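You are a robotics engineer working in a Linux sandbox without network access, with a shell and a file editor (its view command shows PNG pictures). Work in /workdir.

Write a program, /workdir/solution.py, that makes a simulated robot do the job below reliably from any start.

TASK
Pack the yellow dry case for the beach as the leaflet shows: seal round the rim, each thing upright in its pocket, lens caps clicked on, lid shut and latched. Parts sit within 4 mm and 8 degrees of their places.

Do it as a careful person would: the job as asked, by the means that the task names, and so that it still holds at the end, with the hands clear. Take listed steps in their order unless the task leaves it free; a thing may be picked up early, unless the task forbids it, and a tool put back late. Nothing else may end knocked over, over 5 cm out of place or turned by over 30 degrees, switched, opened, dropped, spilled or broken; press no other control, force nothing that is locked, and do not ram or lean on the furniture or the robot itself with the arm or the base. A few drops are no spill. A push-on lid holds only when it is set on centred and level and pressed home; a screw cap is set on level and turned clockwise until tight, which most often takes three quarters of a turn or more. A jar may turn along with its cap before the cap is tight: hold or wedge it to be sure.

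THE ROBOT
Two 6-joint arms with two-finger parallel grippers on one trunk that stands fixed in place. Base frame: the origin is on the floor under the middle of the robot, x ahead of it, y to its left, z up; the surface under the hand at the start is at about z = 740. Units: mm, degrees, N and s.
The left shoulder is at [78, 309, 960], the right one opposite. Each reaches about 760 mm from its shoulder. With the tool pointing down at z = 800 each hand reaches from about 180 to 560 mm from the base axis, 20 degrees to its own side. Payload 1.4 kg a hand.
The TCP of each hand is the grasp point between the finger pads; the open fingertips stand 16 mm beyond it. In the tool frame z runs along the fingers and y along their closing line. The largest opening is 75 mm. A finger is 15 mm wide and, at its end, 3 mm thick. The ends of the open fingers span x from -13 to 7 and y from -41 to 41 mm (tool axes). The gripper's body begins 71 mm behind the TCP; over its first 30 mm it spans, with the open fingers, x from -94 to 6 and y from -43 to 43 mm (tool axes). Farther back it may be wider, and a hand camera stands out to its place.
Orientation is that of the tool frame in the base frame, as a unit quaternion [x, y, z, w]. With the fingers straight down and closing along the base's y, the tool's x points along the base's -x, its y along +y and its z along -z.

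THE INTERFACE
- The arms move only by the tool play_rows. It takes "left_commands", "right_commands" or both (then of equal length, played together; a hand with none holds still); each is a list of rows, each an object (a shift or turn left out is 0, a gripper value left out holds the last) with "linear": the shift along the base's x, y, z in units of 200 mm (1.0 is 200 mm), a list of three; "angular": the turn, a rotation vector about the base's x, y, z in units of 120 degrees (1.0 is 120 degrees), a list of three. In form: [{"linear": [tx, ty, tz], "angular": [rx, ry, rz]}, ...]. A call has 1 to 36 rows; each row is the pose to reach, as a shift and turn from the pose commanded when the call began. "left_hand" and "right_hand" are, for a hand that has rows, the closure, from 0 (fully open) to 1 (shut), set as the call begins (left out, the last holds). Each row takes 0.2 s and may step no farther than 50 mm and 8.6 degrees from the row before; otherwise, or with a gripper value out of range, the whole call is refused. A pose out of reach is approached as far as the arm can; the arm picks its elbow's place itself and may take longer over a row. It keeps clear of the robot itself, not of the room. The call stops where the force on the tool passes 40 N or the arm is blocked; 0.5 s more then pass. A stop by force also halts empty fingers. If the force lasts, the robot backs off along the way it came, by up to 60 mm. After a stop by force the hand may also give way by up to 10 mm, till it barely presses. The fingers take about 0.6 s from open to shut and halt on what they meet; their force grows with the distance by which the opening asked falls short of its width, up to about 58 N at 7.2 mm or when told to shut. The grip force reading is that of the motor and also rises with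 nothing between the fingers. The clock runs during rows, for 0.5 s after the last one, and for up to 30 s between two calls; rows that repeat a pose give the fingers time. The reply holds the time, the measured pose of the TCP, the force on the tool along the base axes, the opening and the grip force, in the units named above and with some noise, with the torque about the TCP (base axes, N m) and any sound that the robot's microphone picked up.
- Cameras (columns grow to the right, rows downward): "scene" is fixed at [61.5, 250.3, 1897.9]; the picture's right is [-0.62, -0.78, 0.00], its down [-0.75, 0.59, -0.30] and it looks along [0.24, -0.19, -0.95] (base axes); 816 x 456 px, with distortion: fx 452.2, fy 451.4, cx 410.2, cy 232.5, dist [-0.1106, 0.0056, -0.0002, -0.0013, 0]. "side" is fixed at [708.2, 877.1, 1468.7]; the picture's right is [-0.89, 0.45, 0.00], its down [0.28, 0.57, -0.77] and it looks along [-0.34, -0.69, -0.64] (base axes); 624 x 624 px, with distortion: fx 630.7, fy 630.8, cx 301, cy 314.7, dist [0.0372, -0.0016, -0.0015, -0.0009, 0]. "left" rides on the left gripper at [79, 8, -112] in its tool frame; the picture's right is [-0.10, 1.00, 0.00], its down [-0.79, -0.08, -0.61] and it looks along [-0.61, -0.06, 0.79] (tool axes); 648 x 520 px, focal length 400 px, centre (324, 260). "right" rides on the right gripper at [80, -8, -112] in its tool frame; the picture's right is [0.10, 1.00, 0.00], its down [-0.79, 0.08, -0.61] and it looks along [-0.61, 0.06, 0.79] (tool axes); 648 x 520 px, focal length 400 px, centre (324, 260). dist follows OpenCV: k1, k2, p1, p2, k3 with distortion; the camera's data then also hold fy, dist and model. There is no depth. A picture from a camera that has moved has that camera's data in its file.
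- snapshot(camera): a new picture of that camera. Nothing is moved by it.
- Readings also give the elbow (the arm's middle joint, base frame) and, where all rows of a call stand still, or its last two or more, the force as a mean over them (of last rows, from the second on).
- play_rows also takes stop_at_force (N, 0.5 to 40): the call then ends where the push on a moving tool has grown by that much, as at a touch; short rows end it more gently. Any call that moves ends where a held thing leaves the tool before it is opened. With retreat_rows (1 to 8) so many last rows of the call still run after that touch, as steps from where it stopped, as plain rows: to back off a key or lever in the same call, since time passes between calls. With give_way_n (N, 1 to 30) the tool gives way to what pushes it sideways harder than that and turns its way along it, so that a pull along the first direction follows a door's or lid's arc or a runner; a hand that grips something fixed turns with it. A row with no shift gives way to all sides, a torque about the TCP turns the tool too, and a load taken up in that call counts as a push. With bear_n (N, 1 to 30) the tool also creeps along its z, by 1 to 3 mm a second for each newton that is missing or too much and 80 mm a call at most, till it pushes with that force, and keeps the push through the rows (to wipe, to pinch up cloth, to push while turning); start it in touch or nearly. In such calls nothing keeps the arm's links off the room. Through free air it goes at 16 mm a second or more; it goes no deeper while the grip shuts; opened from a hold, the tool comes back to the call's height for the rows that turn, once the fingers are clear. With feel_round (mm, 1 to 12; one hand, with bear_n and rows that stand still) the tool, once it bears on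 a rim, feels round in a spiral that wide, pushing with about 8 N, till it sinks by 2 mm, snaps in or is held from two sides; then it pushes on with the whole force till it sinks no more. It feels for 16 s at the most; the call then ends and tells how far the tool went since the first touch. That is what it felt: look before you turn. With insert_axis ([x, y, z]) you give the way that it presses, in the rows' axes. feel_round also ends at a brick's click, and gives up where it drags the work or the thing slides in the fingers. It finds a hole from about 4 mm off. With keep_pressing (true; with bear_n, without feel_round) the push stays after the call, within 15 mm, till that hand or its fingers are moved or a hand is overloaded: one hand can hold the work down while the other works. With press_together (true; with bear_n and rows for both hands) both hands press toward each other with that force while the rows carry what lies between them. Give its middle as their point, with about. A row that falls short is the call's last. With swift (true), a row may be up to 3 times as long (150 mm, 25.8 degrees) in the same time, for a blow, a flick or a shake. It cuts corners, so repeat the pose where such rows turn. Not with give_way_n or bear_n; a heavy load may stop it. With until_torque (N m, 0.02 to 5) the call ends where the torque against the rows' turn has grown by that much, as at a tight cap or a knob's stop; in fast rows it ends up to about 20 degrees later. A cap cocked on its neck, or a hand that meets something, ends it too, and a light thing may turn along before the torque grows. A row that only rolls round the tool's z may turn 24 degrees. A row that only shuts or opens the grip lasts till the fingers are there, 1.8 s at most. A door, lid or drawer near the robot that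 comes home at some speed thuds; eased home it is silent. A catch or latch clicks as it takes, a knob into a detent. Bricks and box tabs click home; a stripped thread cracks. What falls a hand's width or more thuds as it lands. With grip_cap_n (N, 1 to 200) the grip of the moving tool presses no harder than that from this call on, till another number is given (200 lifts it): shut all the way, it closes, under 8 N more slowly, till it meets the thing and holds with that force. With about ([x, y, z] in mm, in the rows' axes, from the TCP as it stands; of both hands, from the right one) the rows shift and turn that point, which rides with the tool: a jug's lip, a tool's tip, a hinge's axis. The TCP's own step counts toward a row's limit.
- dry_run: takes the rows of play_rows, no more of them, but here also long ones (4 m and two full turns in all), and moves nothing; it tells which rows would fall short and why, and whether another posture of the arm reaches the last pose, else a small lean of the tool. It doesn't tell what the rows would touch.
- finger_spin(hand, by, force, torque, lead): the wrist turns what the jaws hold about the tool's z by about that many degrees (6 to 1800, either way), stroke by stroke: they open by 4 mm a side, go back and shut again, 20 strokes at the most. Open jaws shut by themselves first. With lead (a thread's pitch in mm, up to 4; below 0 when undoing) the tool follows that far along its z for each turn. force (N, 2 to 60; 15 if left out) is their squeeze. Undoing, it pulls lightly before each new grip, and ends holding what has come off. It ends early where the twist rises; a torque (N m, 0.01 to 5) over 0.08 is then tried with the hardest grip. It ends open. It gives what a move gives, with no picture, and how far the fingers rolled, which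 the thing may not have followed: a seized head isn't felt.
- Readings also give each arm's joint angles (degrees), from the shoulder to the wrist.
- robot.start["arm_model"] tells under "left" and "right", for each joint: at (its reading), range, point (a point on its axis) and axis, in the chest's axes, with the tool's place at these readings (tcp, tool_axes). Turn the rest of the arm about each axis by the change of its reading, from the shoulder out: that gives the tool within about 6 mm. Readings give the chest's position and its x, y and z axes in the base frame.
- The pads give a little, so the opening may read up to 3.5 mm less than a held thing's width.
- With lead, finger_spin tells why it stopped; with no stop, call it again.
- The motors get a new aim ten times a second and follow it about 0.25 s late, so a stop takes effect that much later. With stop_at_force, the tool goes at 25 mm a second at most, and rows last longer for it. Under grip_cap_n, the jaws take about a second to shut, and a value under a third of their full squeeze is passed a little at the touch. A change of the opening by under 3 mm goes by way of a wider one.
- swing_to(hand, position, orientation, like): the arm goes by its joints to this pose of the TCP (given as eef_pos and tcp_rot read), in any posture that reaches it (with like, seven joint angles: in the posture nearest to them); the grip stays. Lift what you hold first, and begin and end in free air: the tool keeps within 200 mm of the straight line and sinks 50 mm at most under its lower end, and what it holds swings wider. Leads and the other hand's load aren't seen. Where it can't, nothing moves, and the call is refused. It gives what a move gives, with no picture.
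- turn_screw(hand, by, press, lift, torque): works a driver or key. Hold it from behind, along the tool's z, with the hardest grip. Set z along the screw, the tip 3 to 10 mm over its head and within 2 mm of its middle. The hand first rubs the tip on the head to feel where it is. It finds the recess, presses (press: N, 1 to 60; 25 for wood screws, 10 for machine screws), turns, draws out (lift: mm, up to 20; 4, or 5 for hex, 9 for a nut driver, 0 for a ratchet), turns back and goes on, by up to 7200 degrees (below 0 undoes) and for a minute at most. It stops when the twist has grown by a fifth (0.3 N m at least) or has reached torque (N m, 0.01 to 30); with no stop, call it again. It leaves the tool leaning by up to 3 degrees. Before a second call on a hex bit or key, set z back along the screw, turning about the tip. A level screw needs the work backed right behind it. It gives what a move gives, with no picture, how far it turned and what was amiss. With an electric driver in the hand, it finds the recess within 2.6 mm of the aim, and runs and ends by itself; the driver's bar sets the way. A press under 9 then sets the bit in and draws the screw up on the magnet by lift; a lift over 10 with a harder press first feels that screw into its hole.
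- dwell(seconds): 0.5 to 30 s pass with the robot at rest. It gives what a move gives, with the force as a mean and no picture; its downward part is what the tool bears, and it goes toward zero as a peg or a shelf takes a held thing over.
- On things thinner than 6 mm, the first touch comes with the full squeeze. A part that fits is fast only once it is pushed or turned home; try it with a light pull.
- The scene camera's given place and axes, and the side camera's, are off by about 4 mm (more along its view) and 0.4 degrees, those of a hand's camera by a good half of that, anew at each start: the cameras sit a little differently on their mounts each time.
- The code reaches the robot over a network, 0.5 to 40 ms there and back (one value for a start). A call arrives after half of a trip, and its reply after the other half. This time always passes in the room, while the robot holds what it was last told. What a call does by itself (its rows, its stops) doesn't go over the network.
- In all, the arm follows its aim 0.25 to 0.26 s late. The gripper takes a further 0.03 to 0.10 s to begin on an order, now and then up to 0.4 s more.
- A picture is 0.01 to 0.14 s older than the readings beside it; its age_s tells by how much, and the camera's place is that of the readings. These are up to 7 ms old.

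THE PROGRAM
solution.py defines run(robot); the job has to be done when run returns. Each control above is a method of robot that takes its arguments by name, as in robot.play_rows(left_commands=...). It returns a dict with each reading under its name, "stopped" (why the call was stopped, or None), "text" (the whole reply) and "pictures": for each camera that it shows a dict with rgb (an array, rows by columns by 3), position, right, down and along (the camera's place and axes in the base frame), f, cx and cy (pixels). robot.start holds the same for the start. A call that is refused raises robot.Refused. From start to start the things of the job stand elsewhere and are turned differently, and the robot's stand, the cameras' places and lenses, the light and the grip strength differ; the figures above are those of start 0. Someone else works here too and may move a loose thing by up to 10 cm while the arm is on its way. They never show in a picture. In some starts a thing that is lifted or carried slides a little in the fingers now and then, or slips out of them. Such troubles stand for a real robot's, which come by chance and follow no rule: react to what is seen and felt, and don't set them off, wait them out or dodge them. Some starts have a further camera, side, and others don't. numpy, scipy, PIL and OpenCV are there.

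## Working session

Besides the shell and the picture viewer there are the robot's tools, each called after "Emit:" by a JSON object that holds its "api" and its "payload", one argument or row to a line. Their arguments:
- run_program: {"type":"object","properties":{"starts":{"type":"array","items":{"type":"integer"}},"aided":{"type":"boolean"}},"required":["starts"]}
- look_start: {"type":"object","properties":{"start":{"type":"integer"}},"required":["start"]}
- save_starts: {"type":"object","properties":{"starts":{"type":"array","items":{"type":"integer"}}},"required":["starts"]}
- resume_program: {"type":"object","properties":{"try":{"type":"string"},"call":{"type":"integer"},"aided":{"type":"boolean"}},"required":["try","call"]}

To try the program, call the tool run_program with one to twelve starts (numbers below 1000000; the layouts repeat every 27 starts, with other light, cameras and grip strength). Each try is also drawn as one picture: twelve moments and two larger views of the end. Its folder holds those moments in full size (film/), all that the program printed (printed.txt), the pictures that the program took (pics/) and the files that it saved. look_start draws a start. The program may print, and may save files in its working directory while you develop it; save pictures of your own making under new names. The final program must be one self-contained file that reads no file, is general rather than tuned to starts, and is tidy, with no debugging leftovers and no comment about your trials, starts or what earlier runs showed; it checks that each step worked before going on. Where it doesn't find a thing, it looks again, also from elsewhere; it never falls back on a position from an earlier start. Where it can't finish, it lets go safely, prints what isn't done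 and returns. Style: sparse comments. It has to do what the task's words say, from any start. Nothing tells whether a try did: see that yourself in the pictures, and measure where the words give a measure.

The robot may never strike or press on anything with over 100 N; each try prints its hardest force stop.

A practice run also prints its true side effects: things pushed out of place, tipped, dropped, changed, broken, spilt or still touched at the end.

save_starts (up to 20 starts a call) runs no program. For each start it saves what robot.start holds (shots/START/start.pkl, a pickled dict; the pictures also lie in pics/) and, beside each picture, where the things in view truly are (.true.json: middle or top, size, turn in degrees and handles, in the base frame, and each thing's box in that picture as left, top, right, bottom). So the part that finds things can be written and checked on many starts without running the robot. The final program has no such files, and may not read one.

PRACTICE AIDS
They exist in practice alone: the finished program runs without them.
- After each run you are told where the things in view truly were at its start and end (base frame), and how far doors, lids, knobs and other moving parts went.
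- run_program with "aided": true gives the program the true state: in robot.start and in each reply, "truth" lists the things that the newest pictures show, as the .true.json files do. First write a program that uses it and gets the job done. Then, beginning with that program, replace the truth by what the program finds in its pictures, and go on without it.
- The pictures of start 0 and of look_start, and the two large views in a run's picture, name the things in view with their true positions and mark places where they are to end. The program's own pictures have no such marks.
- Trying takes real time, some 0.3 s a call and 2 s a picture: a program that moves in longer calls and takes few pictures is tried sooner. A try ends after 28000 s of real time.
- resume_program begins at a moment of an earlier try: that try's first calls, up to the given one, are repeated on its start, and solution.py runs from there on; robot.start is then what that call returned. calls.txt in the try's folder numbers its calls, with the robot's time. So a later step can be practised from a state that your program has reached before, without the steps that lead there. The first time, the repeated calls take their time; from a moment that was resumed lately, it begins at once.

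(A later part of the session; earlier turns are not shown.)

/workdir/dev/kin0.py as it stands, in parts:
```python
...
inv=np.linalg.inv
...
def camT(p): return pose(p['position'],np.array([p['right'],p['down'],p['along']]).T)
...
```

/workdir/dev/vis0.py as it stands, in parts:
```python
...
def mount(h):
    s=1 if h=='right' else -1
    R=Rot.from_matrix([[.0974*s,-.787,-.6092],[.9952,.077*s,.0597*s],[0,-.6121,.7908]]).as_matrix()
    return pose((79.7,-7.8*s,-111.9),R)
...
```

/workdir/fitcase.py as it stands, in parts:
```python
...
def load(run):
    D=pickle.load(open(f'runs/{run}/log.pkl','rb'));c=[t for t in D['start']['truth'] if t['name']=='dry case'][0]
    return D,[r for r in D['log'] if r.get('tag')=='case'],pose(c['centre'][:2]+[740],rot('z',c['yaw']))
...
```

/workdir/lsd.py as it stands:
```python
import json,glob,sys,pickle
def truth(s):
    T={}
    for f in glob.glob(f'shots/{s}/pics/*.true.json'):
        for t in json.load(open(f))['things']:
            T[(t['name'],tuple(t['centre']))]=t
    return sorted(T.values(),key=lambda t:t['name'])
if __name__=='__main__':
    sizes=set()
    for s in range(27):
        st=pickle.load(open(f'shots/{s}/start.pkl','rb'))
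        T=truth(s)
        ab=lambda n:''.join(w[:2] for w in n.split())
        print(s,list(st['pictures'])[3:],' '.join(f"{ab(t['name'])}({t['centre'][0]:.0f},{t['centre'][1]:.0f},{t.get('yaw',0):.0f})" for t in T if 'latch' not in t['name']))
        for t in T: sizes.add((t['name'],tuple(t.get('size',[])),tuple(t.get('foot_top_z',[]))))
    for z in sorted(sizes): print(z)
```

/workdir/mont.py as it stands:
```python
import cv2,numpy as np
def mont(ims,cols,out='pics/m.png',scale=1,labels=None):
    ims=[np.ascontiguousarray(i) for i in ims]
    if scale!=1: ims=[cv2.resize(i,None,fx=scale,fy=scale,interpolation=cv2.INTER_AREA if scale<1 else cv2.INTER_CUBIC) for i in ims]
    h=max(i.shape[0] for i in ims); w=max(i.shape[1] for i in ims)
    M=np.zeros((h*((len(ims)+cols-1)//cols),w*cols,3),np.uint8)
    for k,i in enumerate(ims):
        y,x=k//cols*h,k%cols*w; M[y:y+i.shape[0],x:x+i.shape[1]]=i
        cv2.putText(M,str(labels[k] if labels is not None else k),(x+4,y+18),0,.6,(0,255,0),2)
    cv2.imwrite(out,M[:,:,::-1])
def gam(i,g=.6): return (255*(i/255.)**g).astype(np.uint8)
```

View /workdir/pics/m.png

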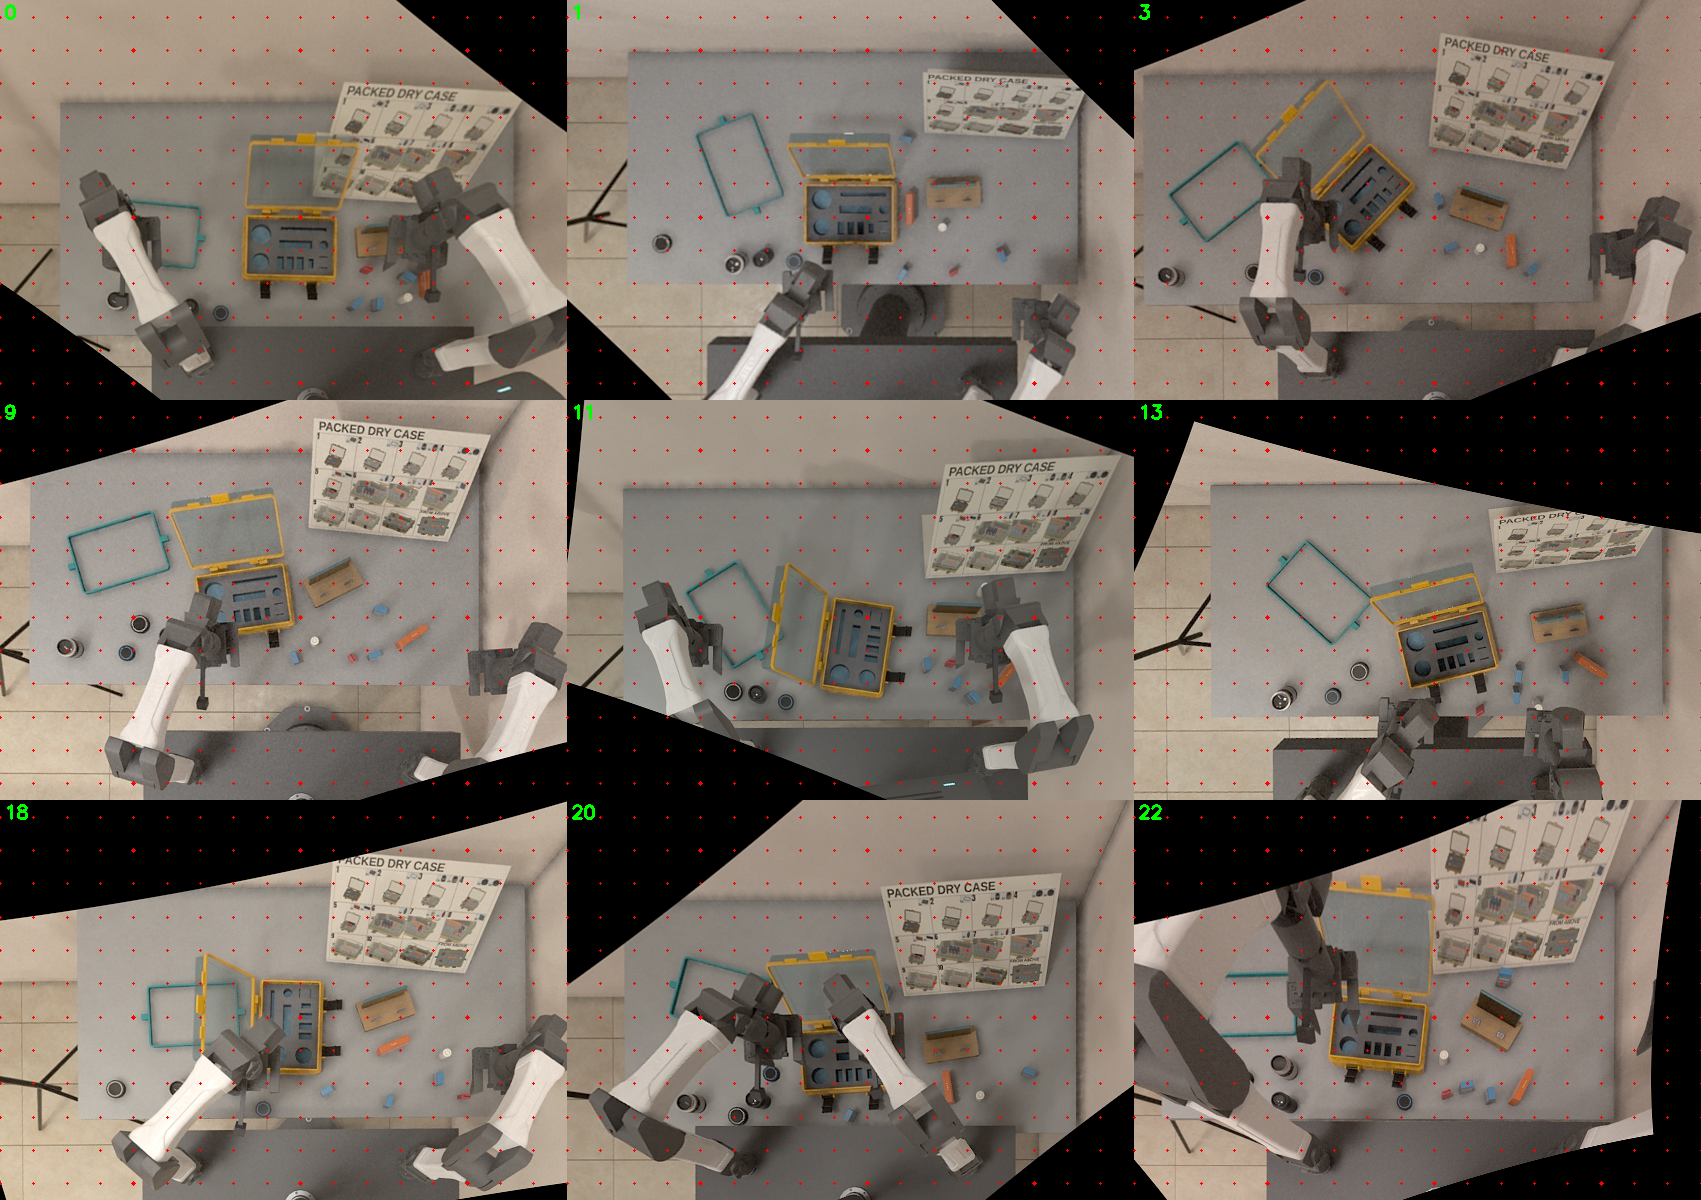

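```bash
mkdir -p /workdir/src && cd /workdir && cat > src/a_geom.py <<'E'
"""Packs the dry case in the leaflet's order, shuts the lid and latches it.

The scene camera finds the things roughly. The hand cameras fit edge models of the
case and of each thing; the case also serves as the target that calibrates the arms.
Lengths are in mm, angles in degrees, poses are 4 x 4 matrices.
"""
import itertools

import cv2
import numpy as np
from numpy.linalg import inv, norm
from scipy.spatial.transform import Rotation

RAD = np.pi / 180
HANDS = ("left", "right")
TABLE_Z = 740.0


# ---------------------------------------------------------------- geometry

def rot(axis, angle):
    """Rotation about axis 0, 1 or 2; the angle may be an array."""
    a = np.asarray(angle, float) * RAD
    i, j = (axis + 1) % 3, (axis + 2) % 3
    T = np.zeros(a.shape + (4, 4))
    T[..., axis, axis] = T[..., 3, 3] = 1
    T[..., i, i] = T[..., j, j] = np.cos(a)
    T[..., j, i], T[..., i, j] = np.sin(a), -np.sin(a)
    return T


def shift(x=0.0, y=0.0, z=0.0):
    T = np.eye(4)
    T[:3, 3] = x, y, z
    return T


def flat(x, y, yaw=0.0, z=TABLE_Z):
    return shift(x, y, z) @ rot(2, yaw)


def tool(point, yaw, tilt=0.0, roll=0.0):
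    """Fingers down, the camera looking along yaw, the tips leant that way by tilt."""
    return shift(*point) @ rot(2, yaw) @ rot(0, roll) @ rot(1, 180 - tilt)


def exp6(v):
    T = shift(*v[:3])
    T[:3, :3] = cv2.Rodrigues(np.array(v[3:], float) * RAD)[0]
    return T


def log6(T):
    return np.r_[T[:3, 3], Rotation.from_matrix(T[:3, :3]).as_rotvec() / RAD]


def gap(A, B):
    """Shift and turn from A to B, in base axes."""
    return np.r_[B[:3, 3] - A[:3, 3], log6(B @ inv(A))[3:]]


def nudged(T, v):
    N = exp6(v) @ T
    N[:3, 3] = T[:3, 3] + v[:3]
    return N


def apply(T, P):
    return np.asarray(P, float) @ T[:3, :3].T + T[:3, 3]


def yaw_of(T):
    return np.arctan2(T[1, 0], T[0, 0]) / RAD


def lean_of(T):
    return np.arccos(np.clip(T[2, 2], -1, 1)) / RAD


def wrap(angle, period=360):
    return (angle + period / 2) % period - period / 2


# ---------------------------------------------------------------- kinematics

SIGN = {"left": -1, "right": 1}
UPPER_ARM, FOREARM, WRIST_LINK, SHOULDER_OUT, ELBOW_KINK = 264.0, 252.24, 73.8, 20.0, 13.76
WRIST = np.array([-44.0, 0.0, -166.5])
JOINT_LOW = np.array([-100, -60, 14, -88, -88, -118.0])
JOINT_HIGH = np.array([100, 115, 172, 88, 88, 118.0])


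def shoulder(hand):
    return np.array([60.0, -300.0 * SIGN[hand], 960.0])


def links(hand, q):
    """Frames at the shoulder, elbow, forearm's end, wrist and TCP."""
    q = np.asarray(q, float)
    top = shift(*shoulder(hand)) @ rot(2, q[..., 0]) @ shift(SHOULDER_OUT) @ rot(1, q[..., 1])
    elbow = top @ shift(z=UPPER_ARM) @ rot(1, q[..., 2] - ELBOW_KINK)
    fore = elbow @ shift(z=FOREARM) @ rot(1, q[..., 3] + ELBOW_KINK)
    wrist = fore @ shift(z=WRIST_LINK)
    return top, elbow, fore, wrist, wrist @ rot(0, -q[..., 4]) @ rot(2, q[..., 5]) @ shift(*-WRIST)


def fk(hand, q):
    return links(hand, q)[-1]


def ik(hand, T):
    """Joint angles for poses of the TCP; out of reach, the elbow comes out below its range."""
    x, z = T[..., :3, 0], T[..., :3, 2]
    w = T[..., :3, 3] + T[..., :3, :3] @ WRIST - shoulder(hand)
    az = np.arctan2(w[..., 1], w[..., 0])
    c, s = np.cos(az), np.sin(az)
    pitch = np.arctan2(z[..., 0] * c + z[..., 1] * s, z[..., 2]) % (2 * np.pi)
    side = np.arcsin(np.clip(z[..., 1] * c - z[..., 0] * s, -1, 1))
    r = np.hypot(w[..., 0], w[..., 1]) - SHOULDER_OUT - WRIST_LINK * np.sin(pitch)
    h = w[..., 2] - WRIST_LINK * np.cos(pitch)
    bend = (r * r + h * h - UPPER_ARM ** 2 - FOREARM ** 2) / (2 * UPPER_ARM * FOREARM)
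    e = np.arccos(np.clip(bend, -1, 1)) - np.maximum(bend - 1, 0)
    lean = np.arctan2(r, h) - np.arctan2(FOREARM * np.sin(e), UPPER_ARM + FOREARM * np.cos(e))
    e = e + ELBOW_KINK * RAD
    x0 = np.stack([np.cos(pitch) * c, np.cos(pitch) * s, -np.sin(pitch)], -1)
    spin = np.arctan2((np.cross(x0, x) * z).sum(-1), (x0 * x).sum(-1))
    return np.stack([az, lean, e, pitch - lean - e, side, spin], -1) / RAD


def slack(q):
    """Distance of the nearest joint from the end of its range; a nearly straight elbow counts less."""
    return np.minimum((q - JOINT_LOW) * [1, 1, 0.4, 1, 1, 1], JOINT_HIGH - q).min(-1)
E
cat > src/c_plan.py <<'E'


# ---------------------------------------------------------------- clearance

# Sections of a finger: z, the x of its slanted edge, its thickness.
FINGER = np.array([(16, -4, 2.5), (-7, -22, 6), (-32, -46, 14), (-45, -68, 19), (-50, -92, 21), (-66, -92, 22)])


def finger_points():
    points = []
    for z in (16, 10, 3, -5, -14, -23, -32, -41, -50, -64):
        edge, thick = (np.interp(-z, -FINGER[:, 0], FINGER[:, k]) for k in (1, 2))
        for x in np.linspace(edge, 6, int((6 - edge) / (9 if z > -20 else 18)) + 2):
            points.append((x, thick, z, 0))
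            if -60 < z < 0:
                points.append((x, 0, z, 0))
    return np.array(points, float)


FINGER_BALLS = finger_points()
BODY_BALLS = np.array([(x, y, -76, 13) for x in (-82, -57, -31, -6) for y in (-36, -12, 12, 36)]
                      + [(-44, 0, z, 27) for z in (-105, -135, -165)] + [(-76, 0, -98, 18)]
                      + [(x, 0, -119, 9) for x in (0, 20, 40, 60)] + [(88, y, -121, 21) for y in (-8, 8)], float)


def arm_balls(hand, q, opening):
    """Balls (x, y, z, radius) that cover the arm, for each row of joint angles."""
    top, elbow, fore, wrist, tcp = links(hand, np.atleast_2d(q))
    finger = FINGER_BALLS + [0, opening / 2, 0, 0]
    groups = ((tcp, np.vstack([finger, finger * [1, -1, 1, 1], BODY_BALLS])),
              (wrist, np.array([(-45, 0, 0, 36), (-65, 0, 0, 38.0)])),
              (fore, np.array([(0, 0, 0, 45.0)])),
              (elbow, np.array([(0, 0, z, 45.0) for z in (0, 50, 100, 150, 200)])),
              (top, np.array([(0, 0, z, 38.0) for z in (0, 50, 100, 150, 200)])))
    return np.concatenate([moved_balls(T, B) for T, B in groups], 1)


def moved_balls(T, B):
    out = np.empty((len(T), len(B), 4))
    out[..., :3] = B[:, :3] @ T[:, :3, :3].transpose(0, 2, 1) + T[:, None, :3, 3]
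    out[..., 3] = B[:, 3]
    return out


class Solid:
    """A box, or a cylinder about its z, between two corners in the frame T."""

    def __init__(self, T, low, high, is_round=False, margin=0.0):
        low, high = np.array(low, float), np.array(high, float)
        self.T = T @ shift(*(low + high) / 2)
        self.half, self.is_round, self.margin = (high - low) / 2, is_round, margin

    def distance(self, P):
        d = abs((P - self.T[:3, 3]) @ self.T[:3, :3])
        if self.is_round:
            d[..., 0], d[..., 1] = np.hypot(d[..., 0], d[..., 1]), 0
        d -= self.half
        inside = np.minimum(np.maximum(np.maximum(d[..., 0], d[..., 1]), d[..., 2]), 0)
        d = np.maximum(d, 0)
        return np.sqrt(np.einsum("...i,...i", d, d)) + inside - self.margin


def clearance(balls, solids, enough=25.0):
    """Least distance between each set of balls and the solids, capped at enough."""
    least = np.full(len(balls), enough)
    if not len(balls):
        return least
    low = (balls[..., :3] - balls[..., 3:]).min(1) - enough
    high = (balls[..., :3] + balls[..., 3:]).max(1) + enough
    for solid in solids:
        extent = abs(solid.T[:3, :3]) @ solid.half + solid.margin
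        near = ((solid.T[:3, 3] + extent > low) & (solid.T[:3, 3] - extent < high)).all(1)
        if near.any():
            B = balls[near]
            least[near] = np.minimum(least[near], (solid.distance(B[..., :3]) - B[..., 3]).min(1))
    return least
E
cat > feas.py <<'E'
for f in ('a_geom','c_plan'): exec(open(f'src/{f}.py').read())
from lsd import truth
import pickle
st=pickle.load(open('shots/0/start.pkl','rb'))
T=shift(*st['left_eef_pos']);T[:3,:3]=Rotation.from_quat(st['left_tcp_rot']).as_matrix();print(ik('left',T),abs(fk('left',ik('left',T))-T).max())
q=np.array([20,30,70,40,-30,50.]);print(ik('left',fk('left',q)))
PK={'wide lens':[(-84,39)],'macro lens':[(-84,-41)],'large lens cap':[(-84,39)],'small lens cap':[(-84,-41)],'orange power bank':[(16,11)],'spare phone':[(38,55)],'spare battery':[(-27,-44),(2,-44),(31,-44)],'silica gel canister':[(98,11)],'pocket card reader':[(62,-44)],'camera card':[(98,-24),(98,-56)]}
Z={'large lens cap':51,'small lens cap':59,'camera card':15}
DP={'large lens cap':-6,'small lens cap':-6,'camera card':-3}
rnd=lambda n:'lens' in n or 'can' in n
for s in range(27):
    Tr=truth(s);c=[t for t in Tr if t['name']=='dry case'][0];C=flat(*c['centre'][:2],c['yaw'])
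    Lid=C@shift(0,101,48)@rot(0,-122)@shift(0,-101,-48)
    ph=[t for t in Tr if 'phone' in t['name']][0]
    S=[Solid(np.eye(4),(-999,-999,0),(1500,1500,740)),Solid(np.eye(4),(-200,-420,793),(161,420,853),margin=4),Solid(C,(-137,-94,0),(137,94,29)),Solid(Lid,(-137,-110,41),(137,94,84)),
       Solid(flat(*ph['centre'][:2],ph['yaw']),(-80,-70,0),(80,20,18))]+[Solid(C,(x-2,-86,0),(x+2,86,45)) for x in(-127,127)]+[Solid(C,(-129,y-2,0),(129,y+2,45)) for y in(-84,84)]
    it=[t for n in PK for t in Tr if t['name']==n]
    sol=lambda t,T:Solid(T,(-t['size'][0]/2,-t['size'][1]/2,0),(t['size'][0]/2,t['size'][1]/2,t['size'][2]),rnd(t['name']))
    for t in it: t['T']=flat(*t['centre'][:2],t['yaw'],t['foot_top_z'][0])
    out=[];used={}
    for t in it:
        n=t['name'];k=used[n]=used.get(n,-1)+1;G=C@shift(*PK[n][k],Z.get(n,5.5))
        O=S+[sol(u,u['T']) for u in it if u is not t]
        ok={}
        tilts=np.arange(-30,66,5)
        for h in HANDS:
          for face in ((0,90) if n in('spare battery','pocket card reader') else (0,)):
            w=t['size'][1 if face==0 else 0]
            for nm,B,op in (('p',t['T'],min(75,w+16)),('q',G,w+4)):
                ys=np.arange(0,360,15) if rnd(n) else [0,180]
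                P=np.array([B@tool((0,0,t['size'][2]-DP.get(n,3)),face+y,tl) for tl in tilts for y in ys])
                q=ik(h,P);g=(slack(q)>5)&(slack(ik(h,shift(z=45)@P))>5)
                g[g]=clearance(arm_balls(h,q[g],op),O)>1.5
                ok[h,face,nm]=g.reshape(len(tilts),-1)
        same=(lambda a,b:(a&b).any(1)) if 'phone' in n or n=='camera card' else (lambda a,b:a.any(1)&b.any(1))
        d=[(abs(tl),h[0]) for (h,f,nm) in ok if nm=='p' for tl in tilts[same(ok[h,f,'p'],ok[h,f,'q'])]]
        d2=[(abs(tl),h[0]) for (h,f,nm) in ok if nm=='p' for tl in tilts[ok[h,f,'p'].any(1)&ok[h,f,'q'].any(1)]]
        best=lambda w:''.join(f'{h[0]}{min(v)}' for h in HANDS for v in [[abs(tl) for (hh,f,nm) in ok if nm==w and hh==h for tl in tilts[ok[h,f,w].any(1)]]] if v)
        nm=n.split()[-1][:4]
        if not d: out.append(f"{nm}[{best('p')}>{best('q')}{' flip%d'%min(d2)[0] if d2 else ''}]")
        elif min(d)[0]>25: out.append(f'{nm}:{min(d)[1]}{min(d)[0]}')
        t['T']=G
    print(s,' '.join(out))
E
time python3 feas.py
```

```text
[27.47087151  5.1128591  92.33215537 82.34394675  0.40689131 27.35702935] 3.410605131648481e-13
[ 20.  30.  70.  40. -30.  50.]
0 
1 bank:r35 phon[>r55] batt[>l5r15]
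2 lens:l30 phon:r40 batt:r30
3 bank[l65r0>l15] phon[r15>l30] batt:l45 batt:l30 cani:l30 card[r10>l30] card[r0>l25]
4 phon[r0>l0] batt:r30
5 bank:r30 phon:r40
6 phon[l60r0>l0r30 flip30]
7 phon:r45 batt:r40 batt:r30 batt:r35
8 phon:r30 batt:r45
9 bank[r0>l0] phon[>l25] batt:l35 batt:r40 card[l40>l15r55] card[l60>l5r35]
10 phon[r5>r60 flip60]
11 
12 bank:r45 phon[>l20r60] batt:r30 card[>l10r15] card[>l0r5]
13 
14 
15 
16 bank:r55 phon[>l25] batt:r40 batt:r30 read:r30 card:r50 card:r55
17 phon:r45
18 phon:r35 cani:r35 card:r30
19 bank[r0>l0] phon[l50r0>l0]
20 batt[>l0r0]
21 phon[r15>l30r30 flip35]
22 bank[r0>l0r35] phon:r40
23 phon[>l15] batt:l30 batt:l40 read:r35 card:r35
24 bank:r50 phon[r0>l10] batt:r40
25 bank:r50 phon[r0>l15] batt:r35
26 lens[>l0r25] phon[>l35r25] card[>l20r0] card[>l10r0]
real	0m18.631s
user	0m17.858s
sys	0m0.840s
```

```bash
cd /workdir; cat > armerr.py <<'E'
import fitcase as fc,pickle
exec(open('src/a_geom.py').read())
from scipy.optimize import least_squares
D,L,C=fc.load('005_start0');p,Ts=pickle.load(open('case.pkl','rb'))
def torques(h,q):
    top,elbow,fore,wrist,tcp=links(h,q)
    M=[(1.3,elbow[:3,3]),(.9,fore[:3,3]),(.4,apply(wrist,(-50,0,0))),(.9,apply(tcp,(-44,0,-115)))]
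    ax=[(top,1,0),(elbow,1,1),(fore,1,2),(wrist,0,3)]
    return np.r_[0,[sum(np.cross(p-T[:3,3],[0,0,-m*.00981])@T[:3,k] for m,p in M[i:]) for T,k,i in ax],0]*[1,1,1,1,-1,1]
for h in HANDS:
    R=[(r,T) for r,T in zip(L,Ts) if r['cam']==h]
    Q=np.array([ik(h,fc.camT(r['pic'])@inv(fc.mount(h))) for r,T in R]);S=np.sign(np.diff(Q,axis=0,prepend=Q[:1]));TQ=np.array([torques(h,q) for q in Q])
    print(TQ.min(0),TQ.max(0))
    for use in ((1,0,0),(1,1,0),(1,0,1),(1,1,1)):
      def res(x):
        o=[]
        for q,s,t,(r,T) in zip(Q,S,TQ,R):
            o.append(log6(inv(fk(h,q+x[:6]+use[0]*x[16:22]*t+use[1]*x[22:28]*s+use[2]*x[28:34]*np.tanh(t/.03)))@C@exp6([x[6],x[7],x[8],0,0,x[9]])@inv(T)@inv(fc.mount(h))@exp6(x[10:16]))*[1,1,1,4,4,4])
        return np.r_[np.ravel(o),x[:6]*.1,x[6:10],x[10:13]*.3,x[13:16]*2,x[16:]*.3]
      s=least_squares(res,np.zeros(34));print(h,use,s.fun[:len(R)*6].reshape(-1,6).std(0)/[1,1,1,4,4,4])
    print(s.x[:6],s.x[6:10],s.x[10:16],s.x[16:].reshape(3,6))
E
python3 armerr.py
```

```text
[ 0.    6.46  5.29 -0.03 -0.18  0.  ] [ 0.   13.49  5.93  0.79  0.13  0.  ]
left (1, 0, 0) [0.77 0.57 0.93 0.15 0.11 0.14]
left (1, 1, 0) [0.69 0.51 0.93 0.14 0.11 0.14]
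left (1, 0, 1) [0.74 0.59 0.93 0.13 0.11 0.14]
left (1, 1, 1) [0.67 0.53 0.93 0.12 0.11 0.14]
[ 0.9   0.55  0.37 -1.2  -0.97 -1.15] [ 0.3   0.44  0.78 -0.1 ] [-1.84  1.91 -0.14 -0.01 -0.1  -0.03] [[ 0.   -0.01  0.1   0.36  0.51  0.  ]
 [-0.06 -0.03 -0.01  0.06 -0.02 -0.  ]
 [-0.    0.06  0.04  0.14 -0.01  0.  ]]
[ 0.    7.07  5.49  0.16 -0.18  0.  ] [ 0.   12.83  6.07  0.86  0.16  0.  ]
right (1, 0, 0) [0.83 0.57 0.65 0.13 0.09 0.15]
right (1, 1, 0) [0.67 0.5  0.63 0.13 0.09 0.12]
right (1, 0, 1) [0.8  0.56 0.64 0.13 0.09 0.15]
right (1, 1, 1) [0.67 0.5  0.63 0.12 0.09 0.12]
[-0.78  0.51 -0.49  0.16  0.06  4.64] [-0.37  0.22  0.92 -0.84] [-0.13 -0.69 -2.74  0.08  0.09 -0.  ] [[ 0.    0.    0.19  0.17  2.18  0.  ]
 [-0.08 -0.04 -0.02 -0.03 -0.04 -0.05]
 [ 0.    0.06 -0.05  0.02 -0.09  0.  ]]
```

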